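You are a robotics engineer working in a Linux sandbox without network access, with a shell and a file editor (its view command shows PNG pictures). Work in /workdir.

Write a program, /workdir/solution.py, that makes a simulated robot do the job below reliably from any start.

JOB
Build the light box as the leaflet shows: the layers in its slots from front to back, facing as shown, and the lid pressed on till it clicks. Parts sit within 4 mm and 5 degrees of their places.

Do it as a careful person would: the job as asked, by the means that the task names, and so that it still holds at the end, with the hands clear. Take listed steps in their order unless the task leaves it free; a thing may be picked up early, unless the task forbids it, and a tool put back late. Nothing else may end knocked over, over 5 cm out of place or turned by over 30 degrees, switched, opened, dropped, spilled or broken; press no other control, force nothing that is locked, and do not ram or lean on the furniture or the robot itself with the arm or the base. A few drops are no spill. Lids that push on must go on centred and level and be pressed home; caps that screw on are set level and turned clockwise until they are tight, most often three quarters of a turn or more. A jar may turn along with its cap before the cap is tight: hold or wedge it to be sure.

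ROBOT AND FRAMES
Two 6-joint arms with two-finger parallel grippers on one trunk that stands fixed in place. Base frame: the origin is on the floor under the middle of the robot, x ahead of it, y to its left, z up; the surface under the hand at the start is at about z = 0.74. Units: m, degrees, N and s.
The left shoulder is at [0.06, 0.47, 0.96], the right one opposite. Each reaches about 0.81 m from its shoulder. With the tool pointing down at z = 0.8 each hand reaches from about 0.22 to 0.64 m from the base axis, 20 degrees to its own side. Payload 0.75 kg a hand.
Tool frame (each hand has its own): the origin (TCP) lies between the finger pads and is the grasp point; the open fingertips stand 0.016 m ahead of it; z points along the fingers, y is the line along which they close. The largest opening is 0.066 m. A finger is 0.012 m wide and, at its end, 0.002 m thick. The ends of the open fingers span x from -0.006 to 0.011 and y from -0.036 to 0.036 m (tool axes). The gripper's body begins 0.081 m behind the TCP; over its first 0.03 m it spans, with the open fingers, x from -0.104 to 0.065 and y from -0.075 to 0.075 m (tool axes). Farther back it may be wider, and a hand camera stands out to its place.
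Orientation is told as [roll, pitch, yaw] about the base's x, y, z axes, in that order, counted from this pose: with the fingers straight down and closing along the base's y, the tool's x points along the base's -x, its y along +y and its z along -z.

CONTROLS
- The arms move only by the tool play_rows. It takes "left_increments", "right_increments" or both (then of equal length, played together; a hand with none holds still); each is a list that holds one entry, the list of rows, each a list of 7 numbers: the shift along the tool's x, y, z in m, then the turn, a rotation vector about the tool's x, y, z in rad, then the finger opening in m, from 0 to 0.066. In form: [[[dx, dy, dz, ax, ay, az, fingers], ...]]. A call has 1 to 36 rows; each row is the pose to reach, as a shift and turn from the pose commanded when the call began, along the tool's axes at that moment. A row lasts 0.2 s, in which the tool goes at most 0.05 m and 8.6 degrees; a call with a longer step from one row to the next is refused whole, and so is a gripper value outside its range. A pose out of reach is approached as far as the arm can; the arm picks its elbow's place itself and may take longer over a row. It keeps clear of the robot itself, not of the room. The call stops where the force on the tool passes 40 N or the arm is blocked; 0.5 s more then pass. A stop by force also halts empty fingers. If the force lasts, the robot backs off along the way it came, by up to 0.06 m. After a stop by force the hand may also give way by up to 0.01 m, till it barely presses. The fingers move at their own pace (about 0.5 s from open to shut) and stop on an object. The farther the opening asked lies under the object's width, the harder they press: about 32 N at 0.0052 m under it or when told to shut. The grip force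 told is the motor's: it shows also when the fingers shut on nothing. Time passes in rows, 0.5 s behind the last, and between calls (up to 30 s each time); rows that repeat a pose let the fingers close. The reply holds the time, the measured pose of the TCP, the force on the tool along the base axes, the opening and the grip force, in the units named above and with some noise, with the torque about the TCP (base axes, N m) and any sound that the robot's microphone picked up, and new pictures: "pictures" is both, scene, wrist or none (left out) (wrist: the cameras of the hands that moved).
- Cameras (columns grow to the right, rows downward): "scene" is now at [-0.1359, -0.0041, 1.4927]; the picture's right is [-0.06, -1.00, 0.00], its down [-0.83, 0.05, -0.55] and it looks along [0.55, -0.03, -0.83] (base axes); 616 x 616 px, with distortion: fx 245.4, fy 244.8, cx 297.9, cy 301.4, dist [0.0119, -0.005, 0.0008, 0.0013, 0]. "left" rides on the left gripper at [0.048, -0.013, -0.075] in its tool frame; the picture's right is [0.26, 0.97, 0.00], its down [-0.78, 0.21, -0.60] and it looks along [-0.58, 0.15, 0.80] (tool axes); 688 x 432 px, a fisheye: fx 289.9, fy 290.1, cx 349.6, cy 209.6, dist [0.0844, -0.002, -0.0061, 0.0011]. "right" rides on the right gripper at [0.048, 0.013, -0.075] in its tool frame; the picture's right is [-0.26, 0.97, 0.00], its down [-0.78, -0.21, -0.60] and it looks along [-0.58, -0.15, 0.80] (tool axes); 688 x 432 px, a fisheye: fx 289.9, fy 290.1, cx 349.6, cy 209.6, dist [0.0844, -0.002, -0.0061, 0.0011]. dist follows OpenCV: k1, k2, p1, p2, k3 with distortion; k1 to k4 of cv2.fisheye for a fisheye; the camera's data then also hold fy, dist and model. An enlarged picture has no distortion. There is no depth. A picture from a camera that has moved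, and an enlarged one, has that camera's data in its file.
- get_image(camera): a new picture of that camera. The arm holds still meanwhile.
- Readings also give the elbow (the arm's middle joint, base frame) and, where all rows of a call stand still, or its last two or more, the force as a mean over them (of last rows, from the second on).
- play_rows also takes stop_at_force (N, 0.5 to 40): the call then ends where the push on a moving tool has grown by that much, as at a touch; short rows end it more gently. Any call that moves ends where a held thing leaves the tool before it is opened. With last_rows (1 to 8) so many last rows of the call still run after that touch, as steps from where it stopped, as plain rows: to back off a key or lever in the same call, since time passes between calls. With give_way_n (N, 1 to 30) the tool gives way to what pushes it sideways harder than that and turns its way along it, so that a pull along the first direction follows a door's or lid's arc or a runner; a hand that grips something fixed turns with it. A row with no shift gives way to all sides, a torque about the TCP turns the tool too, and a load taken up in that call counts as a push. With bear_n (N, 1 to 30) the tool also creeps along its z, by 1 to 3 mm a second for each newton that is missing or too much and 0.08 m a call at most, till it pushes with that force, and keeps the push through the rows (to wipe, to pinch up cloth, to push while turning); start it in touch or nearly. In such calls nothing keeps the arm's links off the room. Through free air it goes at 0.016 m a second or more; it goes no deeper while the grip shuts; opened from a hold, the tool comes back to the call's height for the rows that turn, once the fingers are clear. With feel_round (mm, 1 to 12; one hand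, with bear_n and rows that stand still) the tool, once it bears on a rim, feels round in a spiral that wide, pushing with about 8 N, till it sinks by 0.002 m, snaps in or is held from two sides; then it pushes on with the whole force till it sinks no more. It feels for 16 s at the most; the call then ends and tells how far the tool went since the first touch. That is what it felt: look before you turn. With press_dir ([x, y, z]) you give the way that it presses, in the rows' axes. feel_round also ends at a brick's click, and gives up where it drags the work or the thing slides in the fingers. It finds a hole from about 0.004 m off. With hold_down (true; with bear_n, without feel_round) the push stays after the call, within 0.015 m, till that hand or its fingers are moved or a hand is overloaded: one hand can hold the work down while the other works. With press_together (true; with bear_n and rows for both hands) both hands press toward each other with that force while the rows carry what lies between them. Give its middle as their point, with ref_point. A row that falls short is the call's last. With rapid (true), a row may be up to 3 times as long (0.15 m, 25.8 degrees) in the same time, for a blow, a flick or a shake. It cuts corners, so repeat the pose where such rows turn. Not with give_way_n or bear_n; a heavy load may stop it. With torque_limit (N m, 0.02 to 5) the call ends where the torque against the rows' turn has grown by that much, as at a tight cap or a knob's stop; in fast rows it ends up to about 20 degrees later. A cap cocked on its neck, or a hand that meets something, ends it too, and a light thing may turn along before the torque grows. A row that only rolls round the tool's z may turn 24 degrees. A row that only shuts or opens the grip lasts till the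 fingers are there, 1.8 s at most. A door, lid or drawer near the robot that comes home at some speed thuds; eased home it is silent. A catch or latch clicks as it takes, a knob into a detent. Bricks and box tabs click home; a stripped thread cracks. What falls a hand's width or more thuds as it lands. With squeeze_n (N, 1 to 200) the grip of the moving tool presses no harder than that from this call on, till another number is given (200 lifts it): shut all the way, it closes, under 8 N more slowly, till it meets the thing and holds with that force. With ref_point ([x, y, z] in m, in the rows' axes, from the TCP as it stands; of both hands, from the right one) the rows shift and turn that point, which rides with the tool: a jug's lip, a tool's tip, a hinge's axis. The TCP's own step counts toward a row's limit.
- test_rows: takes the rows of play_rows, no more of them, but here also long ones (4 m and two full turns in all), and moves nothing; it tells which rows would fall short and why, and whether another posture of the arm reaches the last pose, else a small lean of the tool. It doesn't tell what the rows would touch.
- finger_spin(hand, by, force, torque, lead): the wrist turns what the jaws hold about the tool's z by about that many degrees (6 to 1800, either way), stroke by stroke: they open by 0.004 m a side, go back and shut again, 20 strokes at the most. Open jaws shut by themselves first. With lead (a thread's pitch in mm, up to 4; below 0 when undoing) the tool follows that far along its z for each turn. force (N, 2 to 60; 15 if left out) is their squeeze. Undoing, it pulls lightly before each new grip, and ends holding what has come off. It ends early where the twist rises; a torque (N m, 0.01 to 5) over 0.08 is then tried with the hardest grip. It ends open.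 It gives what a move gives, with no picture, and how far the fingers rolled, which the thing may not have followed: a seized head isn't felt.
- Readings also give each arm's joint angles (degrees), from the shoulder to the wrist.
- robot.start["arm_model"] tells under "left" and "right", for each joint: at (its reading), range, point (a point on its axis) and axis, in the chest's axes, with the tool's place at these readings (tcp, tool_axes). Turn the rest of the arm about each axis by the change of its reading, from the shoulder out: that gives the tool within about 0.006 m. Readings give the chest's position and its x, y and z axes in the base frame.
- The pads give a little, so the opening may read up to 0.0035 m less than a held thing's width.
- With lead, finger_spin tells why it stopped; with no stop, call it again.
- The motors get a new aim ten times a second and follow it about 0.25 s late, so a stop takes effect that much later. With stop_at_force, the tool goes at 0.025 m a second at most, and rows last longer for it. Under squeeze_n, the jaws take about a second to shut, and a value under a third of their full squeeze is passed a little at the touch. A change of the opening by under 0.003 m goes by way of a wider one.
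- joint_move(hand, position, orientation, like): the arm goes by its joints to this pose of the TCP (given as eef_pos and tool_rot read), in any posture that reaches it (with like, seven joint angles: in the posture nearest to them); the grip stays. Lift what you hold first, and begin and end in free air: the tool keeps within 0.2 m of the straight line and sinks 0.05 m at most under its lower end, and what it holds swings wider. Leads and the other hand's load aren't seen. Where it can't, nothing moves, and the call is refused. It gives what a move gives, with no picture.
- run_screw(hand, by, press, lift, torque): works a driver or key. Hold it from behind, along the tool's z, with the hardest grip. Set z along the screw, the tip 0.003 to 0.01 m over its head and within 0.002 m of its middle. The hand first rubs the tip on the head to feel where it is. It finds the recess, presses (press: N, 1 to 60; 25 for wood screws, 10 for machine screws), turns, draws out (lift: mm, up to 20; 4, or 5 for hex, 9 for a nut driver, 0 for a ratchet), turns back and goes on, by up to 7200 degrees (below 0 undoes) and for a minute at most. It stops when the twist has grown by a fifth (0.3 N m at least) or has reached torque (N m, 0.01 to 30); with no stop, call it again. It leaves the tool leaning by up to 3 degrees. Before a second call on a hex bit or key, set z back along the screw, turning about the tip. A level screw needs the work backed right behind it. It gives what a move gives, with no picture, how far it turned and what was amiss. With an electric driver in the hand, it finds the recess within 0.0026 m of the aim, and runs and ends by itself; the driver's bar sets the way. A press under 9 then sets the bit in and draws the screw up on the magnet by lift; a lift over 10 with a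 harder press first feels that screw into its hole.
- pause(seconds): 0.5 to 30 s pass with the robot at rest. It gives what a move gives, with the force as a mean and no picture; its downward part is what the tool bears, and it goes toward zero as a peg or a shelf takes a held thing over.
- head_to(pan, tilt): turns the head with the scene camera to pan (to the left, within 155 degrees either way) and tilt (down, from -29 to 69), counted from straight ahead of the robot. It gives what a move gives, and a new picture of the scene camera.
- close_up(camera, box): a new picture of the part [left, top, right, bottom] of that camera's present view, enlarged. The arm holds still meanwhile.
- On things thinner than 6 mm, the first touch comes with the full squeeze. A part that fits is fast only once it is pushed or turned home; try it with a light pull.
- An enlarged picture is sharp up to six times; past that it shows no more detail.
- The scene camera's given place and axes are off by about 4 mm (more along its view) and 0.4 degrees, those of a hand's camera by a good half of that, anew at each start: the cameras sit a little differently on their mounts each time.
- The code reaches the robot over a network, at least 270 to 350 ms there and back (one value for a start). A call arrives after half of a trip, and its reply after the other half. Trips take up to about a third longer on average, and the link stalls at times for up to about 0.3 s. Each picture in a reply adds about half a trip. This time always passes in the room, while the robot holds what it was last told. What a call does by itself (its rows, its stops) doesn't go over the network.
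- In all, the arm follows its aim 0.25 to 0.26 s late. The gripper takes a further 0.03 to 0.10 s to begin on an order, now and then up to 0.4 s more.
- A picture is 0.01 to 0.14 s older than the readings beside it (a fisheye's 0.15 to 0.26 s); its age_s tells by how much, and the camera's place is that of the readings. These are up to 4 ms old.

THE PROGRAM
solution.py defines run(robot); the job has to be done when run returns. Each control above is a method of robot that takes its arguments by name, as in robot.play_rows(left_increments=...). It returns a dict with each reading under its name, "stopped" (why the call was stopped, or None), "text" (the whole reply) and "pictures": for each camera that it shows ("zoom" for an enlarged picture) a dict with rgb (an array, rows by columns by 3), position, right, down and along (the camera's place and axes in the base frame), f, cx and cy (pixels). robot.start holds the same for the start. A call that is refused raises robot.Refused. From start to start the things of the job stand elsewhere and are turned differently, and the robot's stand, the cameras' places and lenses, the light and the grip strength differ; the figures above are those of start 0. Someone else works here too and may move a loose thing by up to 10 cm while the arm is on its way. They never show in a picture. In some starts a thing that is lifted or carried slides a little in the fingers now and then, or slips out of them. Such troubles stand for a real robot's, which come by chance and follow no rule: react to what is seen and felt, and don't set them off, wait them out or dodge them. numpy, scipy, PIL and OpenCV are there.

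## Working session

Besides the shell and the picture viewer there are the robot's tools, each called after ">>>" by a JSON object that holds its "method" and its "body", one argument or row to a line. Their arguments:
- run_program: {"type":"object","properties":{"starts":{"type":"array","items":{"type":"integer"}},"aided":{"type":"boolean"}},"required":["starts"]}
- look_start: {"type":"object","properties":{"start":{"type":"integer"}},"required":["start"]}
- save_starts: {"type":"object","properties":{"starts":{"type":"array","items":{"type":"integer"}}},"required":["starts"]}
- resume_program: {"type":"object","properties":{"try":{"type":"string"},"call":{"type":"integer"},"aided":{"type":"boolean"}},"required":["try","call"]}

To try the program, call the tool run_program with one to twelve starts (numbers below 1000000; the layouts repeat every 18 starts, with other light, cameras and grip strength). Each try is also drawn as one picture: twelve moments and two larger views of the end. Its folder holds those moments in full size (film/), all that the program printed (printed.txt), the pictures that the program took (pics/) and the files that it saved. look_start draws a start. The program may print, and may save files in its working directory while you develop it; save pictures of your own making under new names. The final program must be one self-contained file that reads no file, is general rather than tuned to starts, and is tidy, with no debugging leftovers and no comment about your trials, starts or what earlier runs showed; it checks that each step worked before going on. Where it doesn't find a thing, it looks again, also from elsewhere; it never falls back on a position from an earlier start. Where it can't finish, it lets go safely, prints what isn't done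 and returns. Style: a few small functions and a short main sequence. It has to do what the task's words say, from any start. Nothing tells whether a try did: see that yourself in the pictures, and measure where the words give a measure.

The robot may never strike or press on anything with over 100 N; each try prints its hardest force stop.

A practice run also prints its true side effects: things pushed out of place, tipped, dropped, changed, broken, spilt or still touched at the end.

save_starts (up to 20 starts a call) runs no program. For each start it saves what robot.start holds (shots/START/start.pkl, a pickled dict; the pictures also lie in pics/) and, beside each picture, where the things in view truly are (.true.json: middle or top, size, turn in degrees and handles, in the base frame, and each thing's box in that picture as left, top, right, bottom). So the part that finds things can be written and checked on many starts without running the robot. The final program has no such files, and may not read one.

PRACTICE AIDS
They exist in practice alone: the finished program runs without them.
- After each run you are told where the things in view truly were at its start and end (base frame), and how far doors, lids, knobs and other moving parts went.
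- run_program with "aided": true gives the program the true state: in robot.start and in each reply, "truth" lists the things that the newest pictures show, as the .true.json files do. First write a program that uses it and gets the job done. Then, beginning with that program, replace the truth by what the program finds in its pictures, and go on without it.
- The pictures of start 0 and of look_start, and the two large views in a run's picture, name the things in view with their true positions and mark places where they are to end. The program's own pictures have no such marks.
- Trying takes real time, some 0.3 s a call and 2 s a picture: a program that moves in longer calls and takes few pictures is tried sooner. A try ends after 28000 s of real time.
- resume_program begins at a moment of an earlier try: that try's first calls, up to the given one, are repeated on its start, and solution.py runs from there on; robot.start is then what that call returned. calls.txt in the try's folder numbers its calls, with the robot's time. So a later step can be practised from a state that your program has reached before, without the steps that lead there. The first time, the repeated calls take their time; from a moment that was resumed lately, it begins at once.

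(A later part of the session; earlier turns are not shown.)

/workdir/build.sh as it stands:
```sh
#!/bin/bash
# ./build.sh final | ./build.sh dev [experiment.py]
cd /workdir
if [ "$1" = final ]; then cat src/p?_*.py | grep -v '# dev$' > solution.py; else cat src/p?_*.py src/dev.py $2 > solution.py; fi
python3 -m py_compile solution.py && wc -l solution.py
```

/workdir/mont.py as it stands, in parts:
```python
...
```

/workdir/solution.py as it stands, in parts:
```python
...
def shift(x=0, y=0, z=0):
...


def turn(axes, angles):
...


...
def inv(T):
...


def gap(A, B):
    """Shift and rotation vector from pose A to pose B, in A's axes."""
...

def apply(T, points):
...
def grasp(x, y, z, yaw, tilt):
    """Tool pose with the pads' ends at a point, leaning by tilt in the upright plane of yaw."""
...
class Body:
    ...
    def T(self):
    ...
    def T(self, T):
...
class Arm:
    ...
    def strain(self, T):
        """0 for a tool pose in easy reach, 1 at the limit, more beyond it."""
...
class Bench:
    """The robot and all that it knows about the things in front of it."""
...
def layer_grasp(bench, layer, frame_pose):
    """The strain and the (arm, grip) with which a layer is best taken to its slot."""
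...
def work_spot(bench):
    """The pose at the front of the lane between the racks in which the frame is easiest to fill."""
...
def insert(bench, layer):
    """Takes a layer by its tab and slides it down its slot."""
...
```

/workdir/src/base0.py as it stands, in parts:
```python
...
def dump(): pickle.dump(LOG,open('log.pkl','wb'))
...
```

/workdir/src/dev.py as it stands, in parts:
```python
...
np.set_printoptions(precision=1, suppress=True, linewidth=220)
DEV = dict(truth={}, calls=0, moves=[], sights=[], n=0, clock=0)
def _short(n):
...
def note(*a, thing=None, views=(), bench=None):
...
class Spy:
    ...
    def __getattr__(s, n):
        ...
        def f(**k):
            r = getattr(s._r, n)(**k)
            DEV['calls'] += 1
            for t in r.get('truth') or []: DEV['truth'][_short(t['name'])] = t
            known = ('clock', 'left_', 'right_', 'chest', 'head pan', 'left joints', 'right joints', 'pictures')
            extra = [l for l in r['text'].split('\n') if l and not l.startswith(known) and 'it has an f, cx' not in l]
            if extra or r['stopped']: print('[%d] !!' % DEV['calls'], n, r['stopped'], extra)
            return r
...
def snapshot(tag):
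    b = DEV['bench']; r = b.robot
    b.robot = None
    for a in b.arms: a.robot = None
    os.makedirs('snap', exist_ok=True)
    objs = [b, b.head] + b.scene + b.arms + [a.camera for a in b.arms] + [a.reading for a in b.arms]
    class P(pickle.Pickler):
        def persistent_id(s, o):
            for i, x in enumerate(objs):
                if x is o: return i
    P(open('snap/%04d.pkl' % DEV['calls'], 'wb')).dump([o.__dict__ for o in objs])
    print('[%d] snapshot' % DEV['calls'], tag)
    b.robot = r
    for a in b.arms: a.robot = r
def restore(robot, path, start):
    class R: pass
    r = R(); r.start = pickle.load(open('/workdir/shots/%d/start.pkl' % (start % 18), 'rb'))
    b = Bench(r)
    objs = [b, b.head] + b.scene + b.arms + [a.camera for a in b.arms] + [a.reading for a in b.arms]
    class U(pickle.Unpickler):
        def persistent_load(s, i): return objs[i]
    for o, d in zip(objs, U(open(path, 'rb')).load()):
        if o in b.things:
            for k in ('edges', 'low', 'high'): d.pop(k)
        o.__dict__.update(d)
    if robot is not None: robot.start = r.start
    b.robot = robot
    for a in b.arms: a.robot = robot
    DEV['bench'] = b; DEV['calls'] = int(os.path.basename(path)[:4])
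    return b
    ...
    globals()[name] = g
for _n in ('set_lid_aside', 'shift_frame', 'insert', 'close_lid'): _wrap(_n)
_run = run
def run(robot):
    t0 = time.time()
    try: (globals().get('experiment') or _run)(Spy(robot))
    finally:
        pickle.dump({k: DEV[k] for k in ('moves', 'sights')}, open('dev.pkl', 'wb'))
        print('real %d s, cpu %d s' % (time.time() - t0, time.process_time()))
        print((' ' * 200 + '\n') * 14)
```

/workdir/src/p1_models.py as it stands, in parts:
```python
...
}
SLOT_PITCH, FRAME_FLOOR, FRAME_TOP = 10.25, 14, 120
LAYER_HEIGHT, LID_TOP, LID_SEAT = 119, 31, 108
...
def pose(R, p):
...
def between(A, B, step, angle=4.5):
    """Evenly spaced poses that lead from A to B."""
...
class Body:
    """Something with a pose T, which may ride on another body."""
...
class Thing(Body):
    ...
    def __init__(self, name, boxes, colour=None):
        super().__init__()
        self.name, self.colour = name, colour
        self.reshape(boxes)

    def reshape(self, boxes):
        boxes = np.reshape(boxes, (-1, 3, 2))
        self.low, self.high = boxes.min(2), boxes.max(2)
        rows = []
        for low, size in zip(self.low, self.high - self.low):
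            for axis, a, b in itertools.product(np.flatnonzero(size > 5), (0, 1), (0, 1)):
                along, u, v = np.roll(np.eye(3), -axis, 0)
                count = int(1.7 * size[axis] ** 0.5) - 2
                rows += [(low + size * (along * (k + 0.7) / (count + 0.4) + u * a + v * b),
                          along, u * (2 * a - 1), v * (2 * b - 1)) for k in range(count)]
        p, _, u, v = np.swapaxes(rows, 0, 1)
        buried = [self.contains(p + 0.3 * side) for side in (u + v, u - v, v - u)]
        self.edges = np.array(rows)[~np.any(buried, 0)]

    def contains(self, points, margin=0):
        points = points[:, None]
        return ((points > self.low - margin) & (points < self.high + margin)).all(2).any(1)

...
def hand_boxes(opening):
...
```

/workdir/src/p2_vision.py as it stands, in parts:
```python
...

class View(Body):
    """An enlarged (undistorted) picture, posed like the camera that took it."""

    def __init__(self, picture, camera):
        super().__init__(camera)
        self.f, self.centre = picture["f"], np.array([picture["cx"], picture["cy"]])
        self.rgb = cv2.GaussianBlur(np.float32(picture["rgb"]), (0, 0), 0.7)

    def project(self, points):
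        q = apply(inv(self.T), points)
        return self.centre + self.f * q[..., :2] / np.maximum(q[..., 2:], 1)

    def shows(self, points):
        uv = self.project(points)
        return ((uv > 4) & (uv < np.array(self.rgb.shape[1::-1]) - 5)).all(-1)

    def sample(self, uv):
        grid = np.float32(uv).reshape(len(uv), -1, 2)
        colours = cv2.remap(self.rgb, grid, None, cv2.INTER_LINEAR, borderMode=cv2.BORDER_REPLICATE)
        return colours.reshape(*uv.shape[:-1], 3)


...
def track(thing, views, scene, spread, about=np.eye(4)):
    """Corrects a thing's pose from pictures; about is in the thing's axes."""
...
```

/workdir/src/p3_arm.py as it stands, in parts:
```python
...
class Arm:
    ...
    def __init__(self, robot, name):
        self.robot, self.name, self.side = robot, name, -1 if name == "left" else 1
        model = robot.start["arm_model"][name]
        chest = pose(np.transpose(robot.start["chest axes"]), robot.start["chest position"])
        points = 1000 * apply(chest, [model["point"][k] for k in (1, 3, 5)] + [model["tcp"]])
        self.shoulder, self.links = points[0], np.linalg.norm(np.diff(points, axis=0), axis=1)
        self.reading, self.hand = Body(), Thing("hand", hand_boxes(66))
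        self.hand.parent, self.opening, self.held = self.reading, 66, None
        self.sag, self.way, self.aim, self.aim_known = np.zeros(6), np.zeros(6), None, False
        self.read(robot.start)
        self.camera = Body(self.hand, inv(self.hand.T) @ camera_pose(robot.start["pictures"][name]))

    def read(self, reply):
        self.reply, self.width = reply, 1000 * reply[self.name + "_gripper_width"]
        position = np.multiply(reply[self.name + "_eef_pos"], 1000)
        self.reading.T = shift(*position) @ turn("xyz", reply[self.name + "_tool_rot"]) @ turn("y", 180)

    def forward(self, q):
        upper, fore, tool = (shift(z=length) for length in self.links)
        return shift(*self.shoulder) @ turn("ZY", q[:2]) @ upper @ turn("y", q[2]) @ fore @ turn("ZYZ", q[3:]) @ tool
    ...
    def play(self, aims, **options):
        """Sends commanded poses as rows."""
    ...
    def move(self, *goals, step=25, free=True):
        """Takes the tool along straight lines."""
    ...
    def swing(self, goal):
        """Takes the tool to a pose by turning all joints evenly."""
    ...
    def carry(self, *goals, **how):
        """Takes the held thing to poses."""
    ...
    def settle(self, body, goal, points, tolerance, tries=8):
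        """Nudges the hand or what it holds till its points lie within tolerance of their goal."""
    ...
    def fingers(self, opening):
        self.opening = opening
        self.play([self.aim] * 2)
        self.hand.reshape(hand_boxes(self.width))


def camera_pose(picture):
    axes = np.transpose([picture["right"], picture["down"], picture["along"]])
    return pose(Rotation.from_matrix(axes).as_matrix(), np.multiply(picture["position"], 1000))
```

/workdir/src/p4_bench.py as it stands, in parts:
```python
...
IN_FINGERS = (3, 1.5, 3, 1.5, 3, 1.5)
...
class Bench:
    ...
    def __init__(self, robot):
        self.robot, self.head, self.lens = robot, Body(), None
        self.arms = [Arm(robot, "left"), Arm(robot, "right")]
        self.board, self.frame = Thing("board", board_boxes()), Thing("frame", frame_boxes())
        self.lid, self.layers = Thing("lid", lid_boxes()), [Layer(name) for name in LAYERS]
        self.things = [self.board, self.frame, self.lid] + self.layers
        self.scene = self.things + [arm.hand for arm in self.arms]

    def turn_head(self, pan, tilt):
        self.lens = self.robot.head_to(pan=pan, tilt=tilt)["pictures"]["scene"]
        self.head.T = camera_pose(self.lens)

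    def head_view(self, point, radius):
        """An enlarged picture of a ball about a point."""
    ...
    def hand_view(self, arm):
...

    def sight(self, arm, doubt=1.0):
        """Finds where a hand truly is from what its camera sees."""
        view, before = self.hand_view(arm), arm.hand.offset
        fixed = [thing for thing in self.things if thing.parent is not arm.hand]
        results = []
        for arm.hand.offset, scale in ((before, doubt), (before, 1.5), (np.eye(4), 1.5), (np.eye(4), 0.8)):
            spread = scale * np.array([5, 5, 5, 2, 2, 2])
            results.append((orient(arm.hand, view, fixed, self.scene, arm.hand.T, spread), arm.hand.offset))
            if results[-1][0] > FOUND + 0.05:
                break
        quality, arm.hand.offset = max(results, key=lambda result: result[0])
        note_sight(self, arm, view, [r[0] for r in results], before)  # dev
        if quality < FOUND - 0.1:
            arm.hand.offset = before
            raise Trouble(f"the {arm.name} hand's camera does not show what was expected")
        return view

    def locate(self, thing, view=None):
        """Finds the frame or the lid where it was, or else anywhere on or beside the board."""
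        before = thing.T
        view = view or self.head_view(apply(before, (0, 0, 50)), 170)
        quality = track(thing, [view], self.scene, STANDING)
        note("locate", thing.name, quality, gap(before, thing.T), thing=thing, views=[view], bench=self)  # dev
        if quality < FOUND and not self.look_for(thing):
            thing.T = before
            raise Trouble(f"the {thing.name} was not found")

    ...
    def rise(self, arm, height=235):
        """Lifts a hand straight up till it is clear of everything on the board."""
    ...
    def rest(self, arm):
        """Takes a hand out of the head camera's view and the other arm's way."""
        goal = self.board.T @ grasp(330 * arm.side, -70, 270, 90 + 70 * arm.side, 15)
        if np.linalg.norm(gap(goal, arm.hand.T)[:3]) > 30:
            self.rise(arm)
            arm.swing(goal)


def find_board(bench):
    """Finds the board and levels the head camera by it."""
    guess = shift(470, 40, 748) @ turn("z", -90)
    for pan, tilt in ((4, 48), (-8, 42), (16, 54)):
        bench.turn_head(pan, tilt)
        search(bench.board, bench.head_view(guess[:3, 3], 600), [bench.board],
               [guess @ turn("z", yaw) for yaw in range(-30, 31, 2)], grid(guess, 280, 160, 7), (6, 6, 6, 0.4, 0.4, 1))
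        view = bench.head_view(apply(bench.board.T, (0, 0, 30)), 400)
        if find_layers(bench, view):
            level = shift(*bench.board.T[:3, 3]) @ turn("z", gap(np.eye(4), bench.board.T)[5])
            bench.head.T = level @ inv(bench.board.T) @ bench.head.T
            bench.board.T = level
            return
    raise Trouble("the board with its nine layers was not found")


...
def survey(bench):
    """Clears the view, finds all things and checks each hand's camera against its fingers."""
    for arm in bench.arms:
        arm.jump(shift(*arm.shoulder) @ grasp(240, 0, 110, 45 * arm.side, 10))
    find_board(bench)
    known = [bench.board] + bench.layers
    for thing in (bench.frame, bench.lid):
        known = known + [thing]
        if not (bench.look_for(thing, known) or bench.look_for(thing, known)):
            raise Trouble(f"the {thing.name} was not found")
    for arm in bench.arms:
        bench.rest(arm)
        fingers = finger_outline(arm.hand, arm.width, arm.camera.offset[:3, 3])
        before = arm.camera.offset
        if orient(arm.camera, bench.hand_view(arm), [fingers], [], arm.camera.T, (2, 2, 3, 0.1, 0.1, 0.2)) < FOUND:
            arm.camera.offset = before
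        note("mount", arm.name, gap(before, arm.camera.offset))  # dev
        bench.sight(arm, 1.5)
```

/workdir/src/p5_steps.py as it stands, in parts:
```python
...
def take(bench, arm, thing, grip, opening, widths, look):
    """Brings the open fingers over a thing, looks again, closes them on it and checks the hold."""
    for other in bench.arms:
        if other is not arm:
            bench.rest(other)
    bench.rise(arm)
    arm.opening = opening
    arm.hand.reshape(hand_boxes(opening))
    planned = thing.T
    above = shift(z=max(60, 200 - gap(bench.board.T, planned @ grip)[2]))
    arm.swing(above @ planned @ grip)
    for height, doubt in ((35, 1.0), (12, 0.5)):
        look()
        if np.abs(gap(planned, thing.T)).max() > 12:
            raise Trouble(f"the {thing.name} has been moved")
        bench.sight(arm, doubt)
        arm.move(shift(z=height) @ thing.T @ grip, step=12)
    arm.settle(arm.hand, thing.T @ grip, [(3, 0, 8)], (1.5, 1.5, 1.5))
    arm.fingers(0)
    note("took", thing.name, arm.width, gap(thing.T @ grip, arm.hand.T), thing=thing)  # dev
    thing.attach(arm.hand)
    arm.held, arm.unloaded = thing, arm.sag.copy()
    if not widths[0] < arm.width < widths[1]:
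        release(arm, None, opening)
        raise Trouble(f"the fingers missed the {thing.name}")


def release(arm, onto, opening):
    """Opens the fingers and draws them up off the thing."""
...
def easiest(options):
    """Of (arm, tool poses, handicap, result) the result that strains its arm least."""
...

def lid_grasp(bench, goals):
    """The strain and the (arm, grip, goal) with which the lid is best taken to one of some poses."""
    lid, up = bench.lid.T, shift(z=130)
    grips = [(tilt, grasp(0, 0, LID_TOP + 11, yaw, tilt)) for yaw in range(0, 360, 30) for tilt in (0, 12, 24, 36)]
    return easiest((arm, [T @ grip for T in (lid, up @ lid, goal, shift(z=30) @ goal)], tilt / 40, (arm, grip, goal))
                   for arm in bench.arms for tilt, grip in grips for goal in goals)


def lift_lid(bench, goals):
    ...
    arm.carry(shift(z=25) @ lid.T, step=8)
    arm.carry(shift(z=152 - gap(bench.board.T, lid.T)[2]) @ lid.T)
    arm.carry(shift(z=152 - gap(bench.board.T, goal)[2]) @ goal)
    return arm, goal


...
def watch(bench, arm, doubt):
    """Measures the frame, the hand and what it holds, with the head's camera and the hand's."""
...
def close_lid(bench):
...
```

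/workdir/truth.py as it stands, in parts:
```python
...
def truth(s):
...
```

```bash
cd /workdir && grep -E 'entered|seated|===|took|!!' runs/009_start6/printed.txt | cut -c1-170; python3 -c "
import pickle
s=pickle.load(open('shots/6/start.pkl','rb'))
print(s['arm_model']['left']['range'],s['arm_model']['right']['range'])"; ls runs/009_start6/ov | tail -5; python3 mont.py /tmp/m.jpg 2 0.8 runs/009_start6/ov/0079_held0.jpg runs/009_start6/ov/0079_held1.jpg runs/009_start6/ov/0397_held0.jpg runs/009_start6/ov/0397_held1.jpg
```

```text
[27] took lid 25.2 [ 0.3 -1.1  0.4  0.  -0.1  0.2] | est-true [-2.8 -3.6  0.5] yaw -90.2 -90.0 tilt 0
[48] took frame 16.0 [ 1.  -0.  -0.6  0.2 -0.3 -0.2] | est-true [-3.6 -2.9  3.1] yaw -90.3 -90.0 tilt 0
[56] === layer clear pane left 0 22.0
[65] took clear pane 1.4 [-0.1 -0.4  0.2  0.1 -0.1  0.2] | est-true [-2.3 -3.4  1.3] yaw -90.9 -90.0 tilt 2
[79] entered [-68.8   4.  -13.8  69.2   4.9 -14.1]
[88] entered [-69.7   4.3 -13.8  68.3   5.6 -14.5]
[97] entered [-67.8   0.4 -11.7  70.2  -0.6 -10.2]
[107] seated clear pane 0.51 [-1.2 -1.1  0.3  0.3  0.4  0.6] | est-true [-4.8 -2.8  0.6] yaw -87.4 -88.0 tilt 0
[107] === layer black layer right 0.07 30.0
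[118] took black layer 0.9 [ 1.4  0.7  1.7 -0.3 -0.  -0. ] | est-true [-2.8 -4.4  2.2] yaw -90.3 -90.0 tilt 2
[130] entered [-69.3  -0.9 -11.1  68.7  -0.7 -11.2]
[140] seated black layer 0.64 [ 0.3 -0.6  1.5 -0.  -0.  -0. ] | est-true [-3.4 -3.2  1.1] yaw -87.8 -88.0 tilt 0
[140] === layer blue layer left 0.06 22.0
[152] took blue layer 1.3 [-0.4  0.2  0.2  0.  -0.2  0.2] | est-true [-1.6 -3.5  2.2] yaw -90.1 -90.0 tilt 3
[165] entered [-69.    0.1 -13.2  69.    0.7 -13.1]
[175] seated blue layer 0.85 [-0.3  0.2  1.8  0.1 -0.1  0.4] | est-true [-2.8 -4.1  1.4] yaw -87.3 -87.0 tilt 0
[175] === layer purple layer right 0.28 22.0
[186] took purple layer 0.7 [-0.3 -0.3 -0.3 -0.1  0.  -0.1] | est-true [-4.1 -4.   1.8] yaw -90.3 -90.0 tilt 3
[200] entered [-69.7  -0.4 -11.1  68.3   0.  -11.7]
[210] seated purple layer 0.69 [-0.1  0.1  1.4  0.1 -0.  -0.2] | est-true [-2.7 -3.9  1. ] yaw -87.9 -88.0 tilt 0
[210] === layer pink layer left 0 22.0
[221] took pink layer 0.8 [ 0.  -0.7  0.6  0.2 -0.   0.3] | est-true [-2.9 -3.7  1.5] yaw -90.2 -90.0 tilt 3
[235] entered [-68.    1.  -10.4  69.9   0.5  -9.7]
[245] seated pink layer 0.75 [-0.1  0.5  1.6  0.1 -0.1  0.4] | est-true [-2.7 -3.7  0.9] yaw -87.3 -87.0 tilt 0
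[245] === layer orange layer left 0 22.0
[255] took orange layer 0.8 [-0.1 -0.2  0.7  0.1  0.  -0. ] | est-true [-2.7 -3.6  1.8] yaw -90.5 -90.0 tilt 4
[268] entered [-69.1  -0.  -13.3  68.9   0.7 -13.1]
[278] seated orange layer 0.9 [0.6 0.5 1.9 0.1 0.1 0.4] | est-true [-3.2 -3.6  1.2] yaw -87.3 -87.0 tilt 0
[278] === layer yellow layer right 0.5 38.0
[289] took yellow layer 0.9 [ 0.6  0.2  1.1 -0.2 -0.4  0.1] | est-true [-3.8 -3.9  1.7] yaw -90.3 -90.0 tilt 3
[301] entered [-68.5   0.4 -14.4  69.5   1.2 -14.1]
[311] seated yellow layer 0.89 [-0.6  0.2  1.8  0.  -0.2 -0.2] | est-true [-2.7 -3.7  1.2] yaw -87.9 -88.0 tilt 0
[311] === layer white diffuser right 0.29 30.0
[321] took white diffuser 1.0 [-0.   0.3  1.3 -0.1 -0.   0.3] | est-true [-3.6 -3.4  1.7] yaw -90.1 -90.0 tilt 2
[337] entered [-70.1  -0.6 -10.4  67.9   1.  -11.7]
[347] seated white diffuser 0.9 [-0.5  0.5  1.3 -0.2 -0.1  0. ] | est-true [-1.9 -4.2  0.5] yaw -87.5 -87.0 tilt 0
[347] === layer green lamp panel left 0 22.0
[358] took green lamp panel 1.1 [-0.4 -0.1 -0.1  0.1 -0.2  0.1] | est-true [-1.2 -3.5  1.7] yaw -90.2 -90.0 tilt 2
[370] entered [-68.1  -0.2  -8.5  69.9   0.2  -8.7]
[380] seated green lamp panel 0.81 [-0.1  0.7 -1.  -0.1 -0.1 -0. ] | est-true [ 1.4 -3.3 -1.2] yaw -87.6 -87.0 tilt 0
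[392] took lid 24.8 [-0.   1.3  1.1 -0.3  0.3 -0.2] | est-true [ 1.8 -3.9  1.2] yaw 0.9 1.0 tilt 0
[395] !! play_rows None ['left hand out of reach, approached as far as the arm can: row 17 (row 17: joint 6 at its end (1 is at the shoulder); short by 0.006 m and 1.0 de
[[-175.0, 175.0], [-104.0, 70.0], [0.0, 0.0], [2.0, 178.0], [-175.0, 175.0], [-105.0, 126.0], [-175.0, 175.0]] [[-175.0, 175.0], [-104.0, 70.0], [0.0, 0.0], [2.0, 178.0], [-175.0, 175.0], [-105.0, 126.0], [-175.0, 175.0]]
0389_sight0.jpg
0396_locate0.jpg
0397_held0.jpg
0397_held1.jpg
0397_sight0.jpg
```

View /tmp/m.jpg

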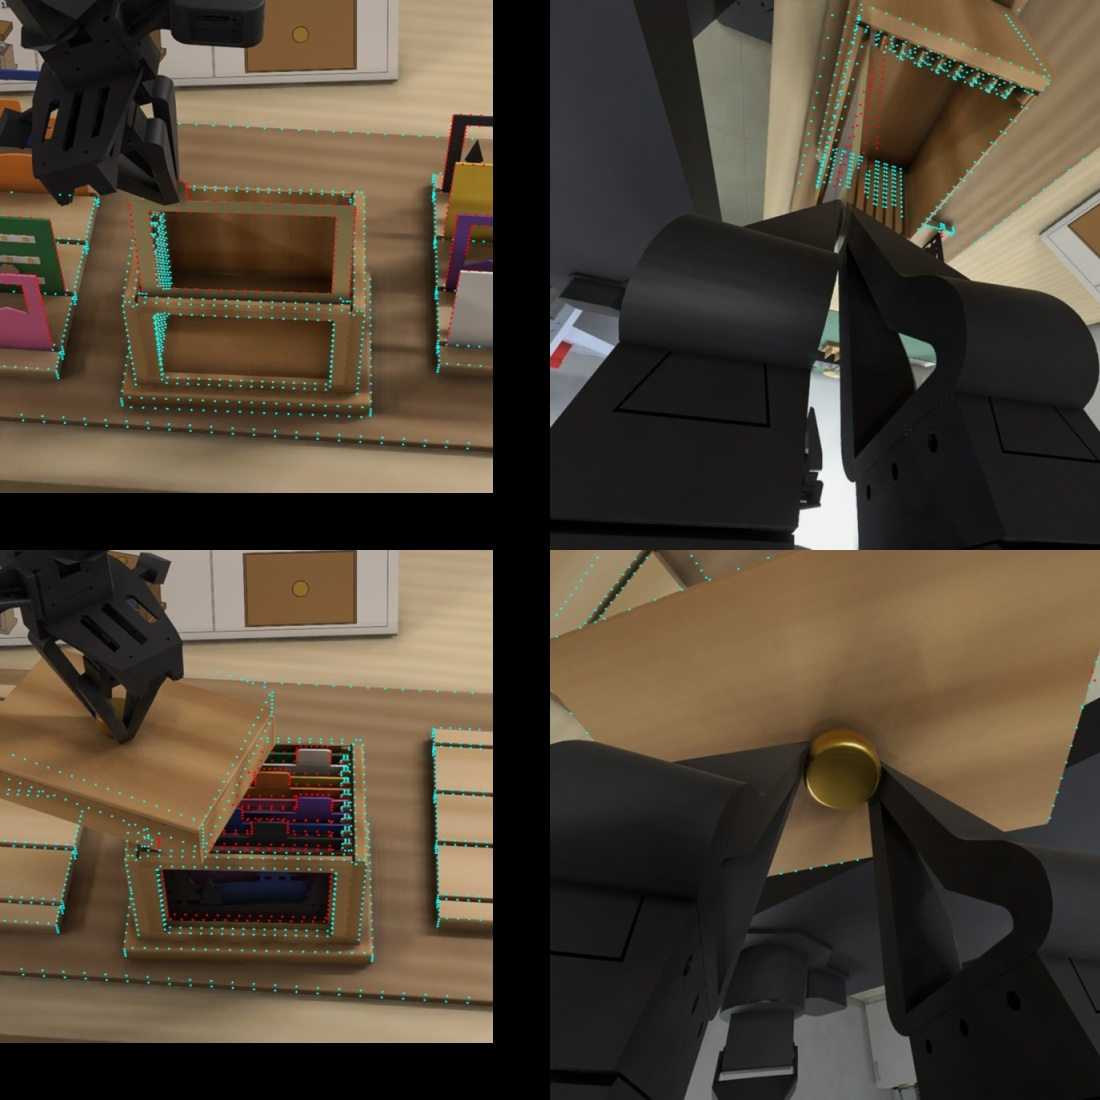

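```bash
cd /workdir && python3 mont.py /tmp/m.jpg 2 0.8 runs/009_start6/ov/0014_sight0.jpg runs/009_start6/ov/0017_sight0.jpg; sed -n '378,386p' runs/009_start6/calls.txt | cut -c1-200; cat shots/6/pics/*scene*.true.json | head -c 1800
```

```text
378 537.0 s play_rows
379 537.4 s close_up
380 538.0 s close_up
381 539.9 s play_rows
382 543.2 s play_rows
383 543.5 s close_up
384 548.7 s play_rows
385 549.0 s close_up
386 549.6 s close_up
{"time_s": 0.0, "things": [{"name": "oak light box frame", "centre": [0.492, 0.06, 0.808], "size": [0.18, 0.12, 0.12], "yaw": -90.0, "tilt": 0, "foot_top_z": [0.748, 0.868], "box": [249, 291, 303, 340]}, {"name": "clear front pane", "centre": [0.432, 0.275, 0.807], "size": [0.138, 0.002, 0.119], "yaw": -90.0, "tilt": 1, "foot_top_z": [0.748, 0.867], "box": [183, 318, 233, 339]}, {"name": "black card layer", "centre": [0.506, -0.155, 0.807], "size": [0.138, 0.002, 0.119], "yaw": -90.0, "tilt": 1, "foot_top_z": [0.748, 0.867], "box": [318, 298, 361, 321]}, {"name": "blue card layer", "centre": [0.532, 0.275, 0.807], "size": [0.138, 0.002, 0.119], "yaw": -90.0, "tilt": 2, "foot_top_z": [0.748, 0.867], "box": [192, 295, 237, 317]}, {"name": "purple card layer", "centre": [0.407, -0.155, 0.807], "size": [0.138, 0.002, 0.119], "yaw": -90.0, "tilt": 2, "foot_top_z": [0.748, 0.867], "box": [320, 321, 367, 343]}, {"name": "pink card layer", "centre": [0.332, 0.275, 0.807], "size": [0.138, 0.002, 0.119], "yaw": -90.0, "tilt": 2, "foot_top_z": [0.748, 0.867], "box": [174, 345, 229, 367]}, {"name": "orange card layer", "centre": [0.482, 0.275, 0.807], "size": [0.138, 0.002, 0.119], "yaw": -90.0, "tilt": 2, "foot_top_z": [0.748, 0.867], "box": [188, 306, 235, 328]}, {"name": "yellow card layer", "centre": [0.456, -0.155, 0.807], "size": [0.138, 0.002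, 0.119], "yaw": -90.0, "tilt": 1, "foot_top_z": [0.748, 0.867], "box": [320, 309, 363, 331]}, {"name": "white diffuser sheet", "centre": [0.356, -0.155, 0.807], "size": [0.138, 0.002, 0.119], "yaw": -90.0, "tilt": 1, "foot_top_z": [0.748, 0.867], "box": [321, 334, 370, 357]}, {"name": "green lamp panel", "centre": [0.38, 0.275, 0.808], "size": [0.138, 0.004, 0.119], "yaw": -90.0, "tilt": 1, "foot_top_z": [0.748, 0.867], "box": [179, 331
```

View /tmp/m.jpg

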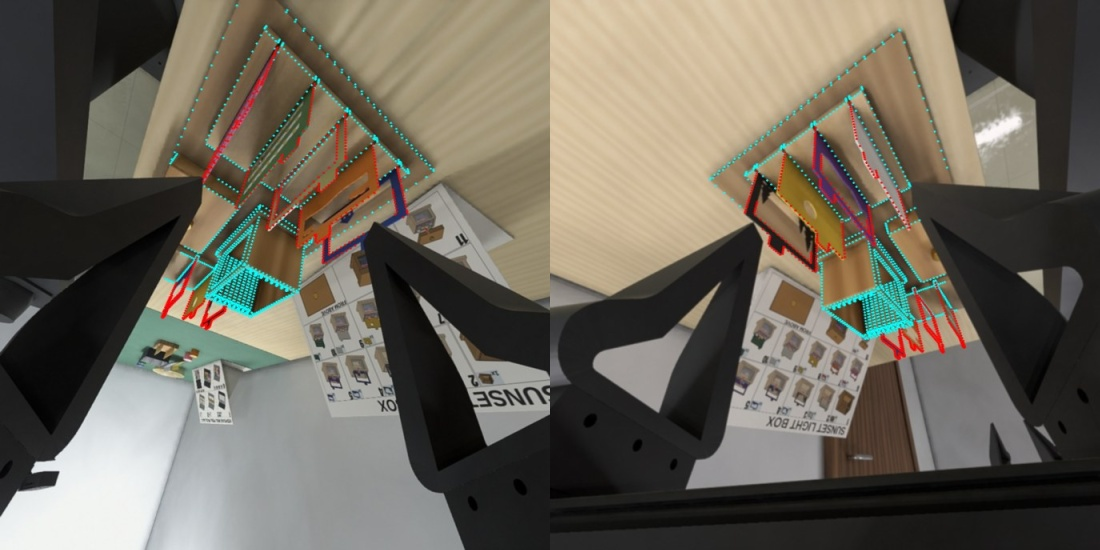

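```bash
cd /workdir && ls runs/009_start6/pics | sed -n '60,72p'; python3 -c "
import cv2, numpy as np
d='runs/009_start6/ov/'
a=cv2.imread(d+'0079_held0.jpg')[210:430,140:470]; a=cv2.resize(a,None,fx=3,fy=3,interpolation=cv2.INTER_CUBIC)
bs=[cv2.resize(cv2.imread(d+n)[0:330,300:520],None,fx=1.5,fy=1.5,interpolation=cv2.INTER_CUBIC) for n in ('0073_held1.jpg','0079_held1.jpg','0097_held1.jpg')]
cv2.imwrite('/tmp/m.jpg',np.vstack([a,np.hstack(bs)]),[1,90])"
```

```text
073_zoom.png
076_zoom.json
076_zoom.png
077_zoom.json
077_zoom.png
086_zoom.json
086_zoom.png
087_zoom.json
087_zoom.png
089_zoom.json
089_zoom.png
090_zoom.json
090_zoom.png
```

View /tmp/m.jpg

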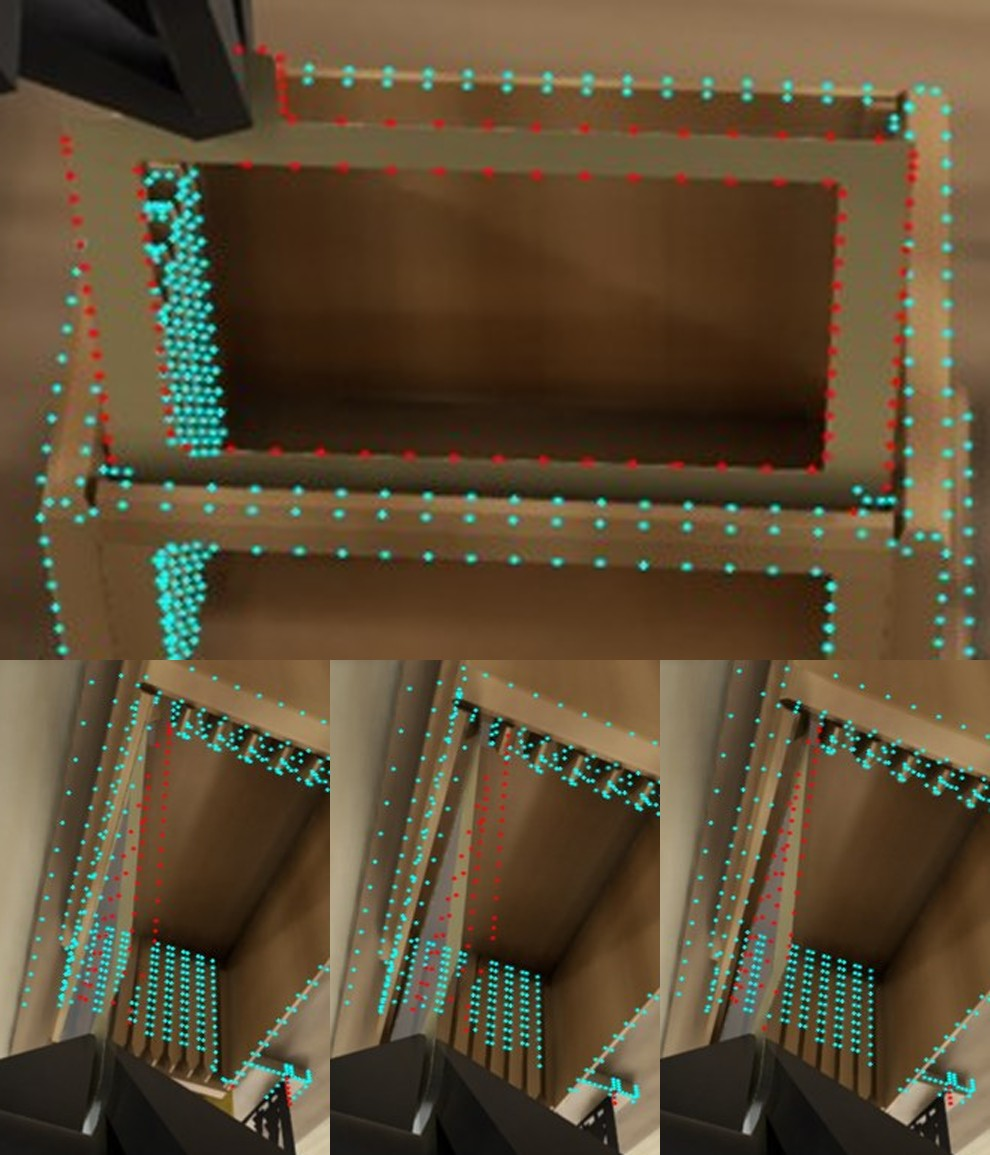

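```bash
cd /workdir && cat truth.py; ./build.sh dev >/dev/null; cat > /tmp/t1.py <<'E'
import sys; sys.path.insert(0,'/workdir')
import pickle, numpy as np, solution as S
from solution import *
from truth import truth
class R: pass
def fake(s):
    r=R(); r.start=pickle.load(open(f'/workdir/shots/{s}/start.pkl','rb'))
    b=Bench(r); t=truth(s)
    def P(k,z): return shift(t[k]['centre'][0]*1000,t[k]['centre'][1]*1000,748)@turn('z',t[k]['yaw'])
    b.board.T=P('board',0); b.frame.T=P('frame',0); b.lid.T=P('lid',0)
    t6=truth(6); B6=shift(t6['board']['centre'][0]*1000,t6['board']['centre'][1]*1000,748)@turn('z',t6['board']['yaw'])
    for l in b.layers:
        c=t6[l.name.split()[0]]['centre']; p=apply(inv(B6),np.array(c)*1000); l.parent=b.board; l.offset=shift(p[0],p[1]); l.groove=l.offset
    return b
if __name__=='__main__':
  for s in range(18):
    b=fake(s); sp=work_spot(b)
    print(s, gap(np.eye(4),b.board.T)[[0,1,5]], gap(b.board.T,sp)[[0,1,5]], round(max(layer_grasp(b,l,sp)[0] for l in b.layers),2), *[np.array([a.strain(b.board.T@shift(y=-78)@turn('z',ang*a.side)@grasp(330*a.side,0,270,90+98*a.side,25)) for ang in (-25,-15,0,15,25)]) for a in b.arms])
E
python3 /tmp/t1.py
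```

```text
import json, numpy as np
NAMES=['clear','black','blue','purple','pink','orange','yellow','white','green']
def short(n):
    w=n.split()
    return w[0] if w[0] in NAMES else w[-1]
def truth(s):
    t={}
    for c in ['left','right','scene']:
        for x in json.load(open(f'/workdir/shots/{s%18}/pics/000_{c}.true.json'))['things']: t[short(x['name'])]=x
    return t
0 [430. -38. -88.] [-32. -78.   0.] 0.25 [0.  0.  0.  0.  0.2] [0.  0.  0.  0.  0.4]
1 [430. 110. -90.] [ 32. -78.   0.] 0.46 [0.2 0.  0.  0.  0.1] [0.  0.  0.  0.  0.8]
2 [430. 110. -90.] [ 32. -78.   0.] 0.46 [0.2 0.  0.  0.  0.1] [0.  0.  0.  0.  0.8]
3 [430. -40. -90.] [ 25. -73.  10.] 0.32 [0.  0.  0.  0.  0.4] [0.1 0.  0.  0.  0.2]
4 [430. -40. -90.] [ 25. -73.  10.] 0.32 [0.  0.  0.  0.  0.4] [0.1 0.  0.  0.  0.2]
5 [484.  60. -90.] [ 32. -78.   0.] 0.63 [0. 0. 0. 0. 1.] [0.  0.  0.  0.2 1.3]
6 [430.  60. -90.] [ 32. -78.   0.] 0.26 [0.2 0.  0.  0.  0.2] [0.  0.  0.  0.  0.5]
7 [480.  60. -90.] [ 32. -78.   0.] 0.56 [0.  0.  0.  0.  0.9] [0.  0.  0.  0.2 1.2]
8 [480. 160. -90.] [  0. -78.   0.] 1.12 [0.  0.  0.  0.  0.9] [0.  0.  0.  0.7 1.8]
9 [430.  60. -90.] [ 32. -78.   0.] 0.26 [0.2 0.  0.  0.  0.2] [0.  0.  0.  0.  0.5]
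10 [430.  60. -90.] [ 32. -78.   0.] 0.26 [0.2 0.  0.  0.  0.2] [0.  0.  0.  0.  0.5]
11 [480. 110. -90.] [ 25. -73. -10.] 0.74 [0.  0.  0.  0.  0.9] [0.  0.  0.  0.4 1.5]
12 [430.  60. -90.] [ 32. -78.   0.] 0.25 [0.2 0.  0.  0.  0.2] [0.  0.  0.  0.  0.5]
13 [430.  60. -90.] [ 32. -78.   0.] 0.26 [0.2 0.  0.  0.  0.2] [0.  0.  0.  0.  0.5]
14 [477. 162. -91.] [  0. -78.   0.] 1.06 [0.  0.  0.  0.1 1. ] [0.  0.  0.  0.6 1.7]
15 [430.  60. -90.] [ 32. -78.   0.] 0.26 [0.2 0.  0.  0.  0.2] [0.  0.  0.  0.  0.5]
16 [480.  60. -90.] [ 32. -78.   0.] 0.57 [0.  0.  0.  0.  0.9] [0.  0.  0.  0.2 1.2]
17 [480. 110. -90.] [ 25. -73. -10.] 0.73 [0.  0.  0.  0.  0.9] [0.  0.  0.  0.4 1.5]
```

```bash
cd /workdir && df -h . | tail -1; du -sh runs/*; cat runs/009_start6/pics/076_zoom.json | head -c 600
```

```text
/dev/vda        252G  1.8G   80G   3% /
1.2M	runs/002_start1
7.8M	runs/003_start0
33M	runs/004_start1
47M	runs/005_start1
4.2M	runs/006_start6
20M	runs/008_start22
20M	runs/008_start23
20M	runs/008_start31
20M	runs/008_start32
120M	runs/009_start6
{"position": [-0.1276, 0.0054, 1.504], "right": [0.0676, -0.9977, 0.0], "down": [-0.7414, -0.0503, -0.6692], "along": [0.6676, 0.0453, -0.7431], "f": 1634.5, "cx": 727.9, "cy": 253.8, "age_s": 0.038}
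```

```bash
cd /workdir && cp -r src old/src_v1 && python3 - <<'E'
import re
def sub(path, a, b, n=1):
    s=open(path).read()
    assert s.count(a)>=1, (path,a)
    open(path,'w').write(s.replace(a,b))
sub('src/p1_models.py','10.25, 14, 120','10.25, 15.5, 120')
sub('src/p2_vision.py','''class View(Body):''','''class Camera(Body):
    def __init__(self, robot, name, parent=None):
        super().__init__(parent)
        self.robot, self.name, self.lens = robot, name, robot.start["pictures"][name]
        self.read(robot.start)

    def read(self, reply):
        picture = reply["pictures"][self.name]
        axes = np.transpose([picture["right"], picture["down"], picture["along"]])
        self.T = pose(Rotation.from_matrix(axes).as_matrix(), np.multiply(picture["position"], 1000))

    def zoom(self, point, radius):
        """An enlarged picture of a ball about a point."""
        x, y, depth = apply(inv(self.T), point)
        size = np.array(self.lens["rgb"].shape[1::-1])
        half = np.clip(self.lens["f"] * radius / depth, size.min() / 12, size.min() / 2)
        middle = np.array([x, y]) * self.lens["f"] / depth + (self.lens["cx"], self.lens["cy"])
        middle = np.clip(middle, half, size - half)
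        box = np.r_[middle - half, middle + half].astype(int).tolist()
        return View(self.robot.close_up(camera=self.name, box=box)["pictures"]["zoom"], self)

    def wide(self):
        return self.zoom(apply(self.T, (0, 0, 1)), 1)


class View(Body):''')
sub('src/p3_arm.py','Body(self.hand, inv(self.hand.T) @ camera_pose(robot.start["pictures"][name]))','Camera(robot, name, self.hand)')
s=open('src/p3_arm.py').read(); s=s[:s.index('def camera_pose')]; open('src/p3_arm.py','w').write(s)
s=open('src/p4_bench.py').read()
s=s[:s.index('    def turn_head')]+s[s.index('    def sight'):]
s=s.replace('self.robot, self.head, self.lens = robot, Body(), None','self.robot, self.head = robot, Camera(robot, "scene")')
s=s.replace('.head_view(','.head.zoom(').replace('self.hand_view(arm)','arm.camera.wide()').replace('bench.hand_view(arm)','arm.camera.wide()')
s=s.replace('bench.turn_head(pan, tilt)','bench.head.read(bench.robot.head_to(pan=pan, tilt=tilt))')
s=s.replace('def sight(self, arm, doubt=1.0):','def sight(self, arm, doubt=1.0, view=None):').replace('view, before = arm.camera.wide(), arm','view, before = view or arm.camera.wide(), arm')
s=s.replace('fixed = [thing for thing in self.things if thing.parent is not arm.hand]','fixed = [thing for thing in self.things if all(thing is not other.held for other in self.arms)]')
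s=s.replace('''"""Takes a hand out of the head camera's view and the other arm's way."""
        goal = self.board.T @ grasp(330 * arm.side, -70, 270, 90 + 70 * arm.side, 15)''','''"""Takes a hand out of the way, to where its camera sees the board's front from the side."""
        goal = self.board.T @ grasp(305 * arm.side, -200, 270, 90 + 76 * arm.side, 25)''')
s=s.replace('''            self.rise(arm)
            arm.swing(goal)''','''            self.rise(arm)
            arm.opening = 66
            arm.swing(goal)''')
open('src/p4_bench.py','w').write(s)
sub('src/p3_arm.py','''        self.play([self.aim] * 2)
        self.hand.reshape(hand_boxes(self.width))
''','''        self.play([self.aim] * 2)
''')
sub('src/p3_arm.py','''turn("y", 180)

    def forward''','''turn("y", 180)
        self.hand.reshape(hand_boxes(self.width))

    def forward''')
sub('src/p1_models.py','''        self.reshape(boxes)

    def reshape(self, boxes):
        boxes = np.reshape(boxes, (-1, 3, 2))
        self.low, self.high = boxes.min(2), boxes.max(2)
''','''        self.reshape(boxes)
''')
sub('src/p1_models.py','''    def contains(''','''    def reshape(self, boxes):
        boxes = np.reshape(boxes, (-1, 3, 2))
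        self.low, self.high = boxes.min(2), boxes.max(2)

    def contains(''')
s=open('src/p5_steps.py').read()
s=s.replace('.head_view(','.head.zoom(').replace('    arm.hand.reshape(hand_boxes(opening))\n','')
s=s.replace('''    return easiest((arm, [T @ grip for T in (lid, up @ lid, goal, shift(z=30) @ goal)], tilt / 40, (arm, grip, goal))
                   for arm in bench.arms for tilt, grip in grips for goal in goals)''','''    routes = [[lid] + between(aloft(bench, lid), aloft(bench, goal), 70, 15) + [goal] for goal in goals]
    return easiest((arm, [T @ grip for T in route], tilt / 40, (arm, grip, route[-1]))
                   for arm in bench.arms for tilt, grip in grips for route in routes)''')
s=s.replace('lid, up = bench.lid.T, shift(z=130)','lid = bench.lid.T')
s=s.replace('''def lid_grasp(''','''def aloft(bench, T):
    """The pose above T in which a thing clears the layers."""
    return shift(z=152 - gap(bench.board.T, T)[2]) @ T


def lid_grasp(''')
s=s.replace('''    arm.carry(shift(z=152 - gap(bench.board.T, lid.T)[2]) @ lid.T)
    arm.carry(shift(z=152 - gap(bench.board.T, goal)[2]) @ goal)''','''    arm.carry(aloft(bench, lid.T))
    arm.carry(aloft(bench, goal))''')
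s=s.replace('''    views = [bench.head.zoom(apply(frame.T, (0, 0, 115)), 170)]
    bench.locate(frame, views[0])
    views.append(bench.sight(arm, doubt))
    before = held.offset  # dev
    quality = track(held, views, bench.scene, IN_FINGERS, inv(held.offset))''','''    spare, = (other for other in bench.arms if other is not arm)
    views = [camera.zoom(apply(frame.T, (0, 0, 115)), 170) for camera in (bench.head, spare.camera)]
    bench.locate(frame, views[0])
    bench.sight(spare, doubt, views[1])
    before = held.offset  # dev
    quality = track(held, views, bench.scene, np.multiply(doubt, (5, 5, 5, 2, 2.5, 2)), inv(held.offset))''')
open('src/p5_steps.py','w').write(s)
s=open('src/dev.py').read()
s=s.replace('''    b = DEV['bench']; r = b.robot
    b.robot = None
    for a in b.arms: a.robot = None
''','''    b = DEV['bench']
''').replace('''    P(open('snap/%04d.pkl' % DEV['calls'], 'wb')).dump([o.__dict__ for o in objs])
    print('[%d] snapshot' % DEV['calls'], tag)
    b.robot = r
    for a in b.arms: a.robot = r
''','''    b.dev = dict(tag=tag, zooms=DEV['n'])
    P(open('snap/%04d.pkl' % DEV['calls'], 'wb')).dump([{k: v for k, v in o.__dict__.items() if k not in ('robot', 'lens', 'edges')} for o in objs])
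    if tag != 'watch': print('[%d] snapshot' % DEV['calls'], tag)
''').replace("for k in ('edges', 'low', 'high'): d.pop(k)","for k in ('edges', 'low', 'high', 'seat', 'colour'): d.pop(k, None)").replace('''    b.robot = robot
    for a in b.arms: a.robot = robot
''','''    for o in [b, b.head] + b.arms + [a.camera for a in b.arms]: o.robot = robot
''').replace("'insert', 'close_lid')","'insert', 'close_lid', 'watch')").replace("DEV['calls'] += 1\n","DEV['calls'] += 1; DEV['n'] += n == 'close_up'\n            if r.get('truth'): DEV['truths'][DEV['calls']] = r['truth']\n").replace("truth={}, ","truth={}, truths={}, ").replace("('moves', 'sights')","('moves', 'sights', 'truths')")
open('src/dev.py','w').write(s)
E
mkdir -p exp; cat > exp/lid1.py <<'E'
def experiment(robot):
    bench = restore(robot, '/workdir/runs/009_start6/snap/0380.pkl', 6)
    lid, frame = bench.lid, bench.frame
    close_lid(bench)
    arm = [a for a in bench.arms if a.held][0]; spare = [a for a in bench.arms if not a.held][0]
    seat = shift(z=LID_SEAT) @ turn('z', 180 * round(gap(frame.T, lid.T)[5] / 180))
    C = np.array([(x, y, 0) for x in (-80, 80) for y in (-52, 52)])
    at = lambda h: frame.T @ seat @ shift(z=h)
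    arm.carry(at(130))
    spare.move(frame.T @ grasp(170 * spare.side, -50, 110, 90 + 80 * spare.side, 62))
    for k, v in enumerate([spare.camera.wide(), spare.camera.zoom(lid.T[:3, 3], 110)]):
        cv2.imwrite('under%d.png' % k, np.uint8(v.rgb[..., ::-1]))
    bench.rest(spare)
    arm.carry(at(35))
    watch(bench, arm, 1)
    arm.settle(lid, at(30), C, (1, 1, 2))
    arm.settle(lid, at(18), C, (1, 1, 2))
    watch(bench, arm, 0.4)
    arm.settle(lid, at(15), C, (0.8, 0.8, 1.5))
    watch(bench, arm, 0.3)
    arm.settle(lid, at(14), C, (0.8, 0.8, 1.5))
    for h in (10, 6, 2):
        arm.carry(at(h), step=2, free=False)
        note('down', h, gap(at(0), lid.T), arm.reply[arm.name + '_contact_force'])
    watch(bench, arm, 0.4)
    for f in (6, 14, 25):
        arm.play([arm.aim] * 8, bear_n=f, press_dir=(-arm.hand.T[2, :3]).tolist())
        note('press', f, gap(at(0), lid.T), arm.reply[arm.name + '_contact_force'], arm.width)
        watch(bench, arm, 0.4)
    release(arm, frame, 50)
    bench.rest(arm)
    v = [c.zoom(apply(frame.T, (0, 0, 80)), 140) for c in (bench.head, spare.camera)]
    bench.locate(frame, v[0])
    note('end', track(lid, v, bench.scene, (2, 2, 2, 1, 1, 1)), gap(frame.T, lid.T), thing=lid, views=v, bench=bench)
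E
./build.sh dev exp/lid1.py
```

```text
1004 solution.py
```

>>> {"method": "resume_program", "body": {
  "try": "009_start6",
  "call": 380,
  "aided": true
}}

```text
start 6: the program ran to its end; ended at 634 s after 65 calls; force stops 0; side effects: none; picture: runs/010_start6/film.png
truly, at the start (base frame, m): oak light box frame middle [0.492, 0.06, 0.808], turned -90.0 degrees; clear front pane middle [0.432, 0.275, 0.807], turned -90.0 degrees; black card layer middle [0.506, -0.155, 0.807], turned -90.0 degrees; blue card layer middle [0.532, 0.275, 0.807], turned -90.0 degrees; purple card layer middle [0.407, -0.155, 0.807], turned -90.0 degrees; pink card layer middle [0.332, 0.275, 0.807], turned -90.0 degrees; orange card layer middle [0.482, 0.275, 0.807], turned -90.0 degrees; yellow card layer middle [0.456, -0.155, 0.807], turned -90.0 degrees; white diffuser sheet middle [0.356, -0.155, 0.807], turned -90.0 degrees; green lamp panel middle [0.38, 0.275, 0.808], turned -90.0 degrees; oak light box lid middle [0.343, 0.06, 0.773], turned -90.0 degrees; card layer board middle [0.43, 0.06, 0.751], turned -90.0 degrees; light box leaflet middle [0.723, 0.169, 0.873], turned -84.0 degrees
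truly, at the end (base frame, m): oak light box frame middle [0.359, 0.059, 0.808], turned -87.0 degrees; clear front pane middle [0.317, 0.057, 0.823], turned -87.0 degrees; black card layer middle [0.327, 0.057, 0.823], turned -87.0 degrees; blue card layer middle [0.338, 0.059, 0.823], turned -87.0 degrees; purple card layer middle [0.348, 0.059, 0.823], turned -87.0 degrees; pink card layer middle [0.359, 0.059, 0.823], turned -87.0 degrees; orange card layer middle [0.369, 0.059, 0.823], turned -87.0 degrees; yellow card layer middle [0.379, 0.061, 0.823], turned -87.0 degrees; white diffuser sheet middle [0.39, 0.061, 0.823], turned -87.0 degrees; green lamp panel middle [0.399, 0.061, 0.823], turned -87.0 degrees; oak light box lid middle [0.359, 0.059, 0.886], turned -87.0 degrees
```

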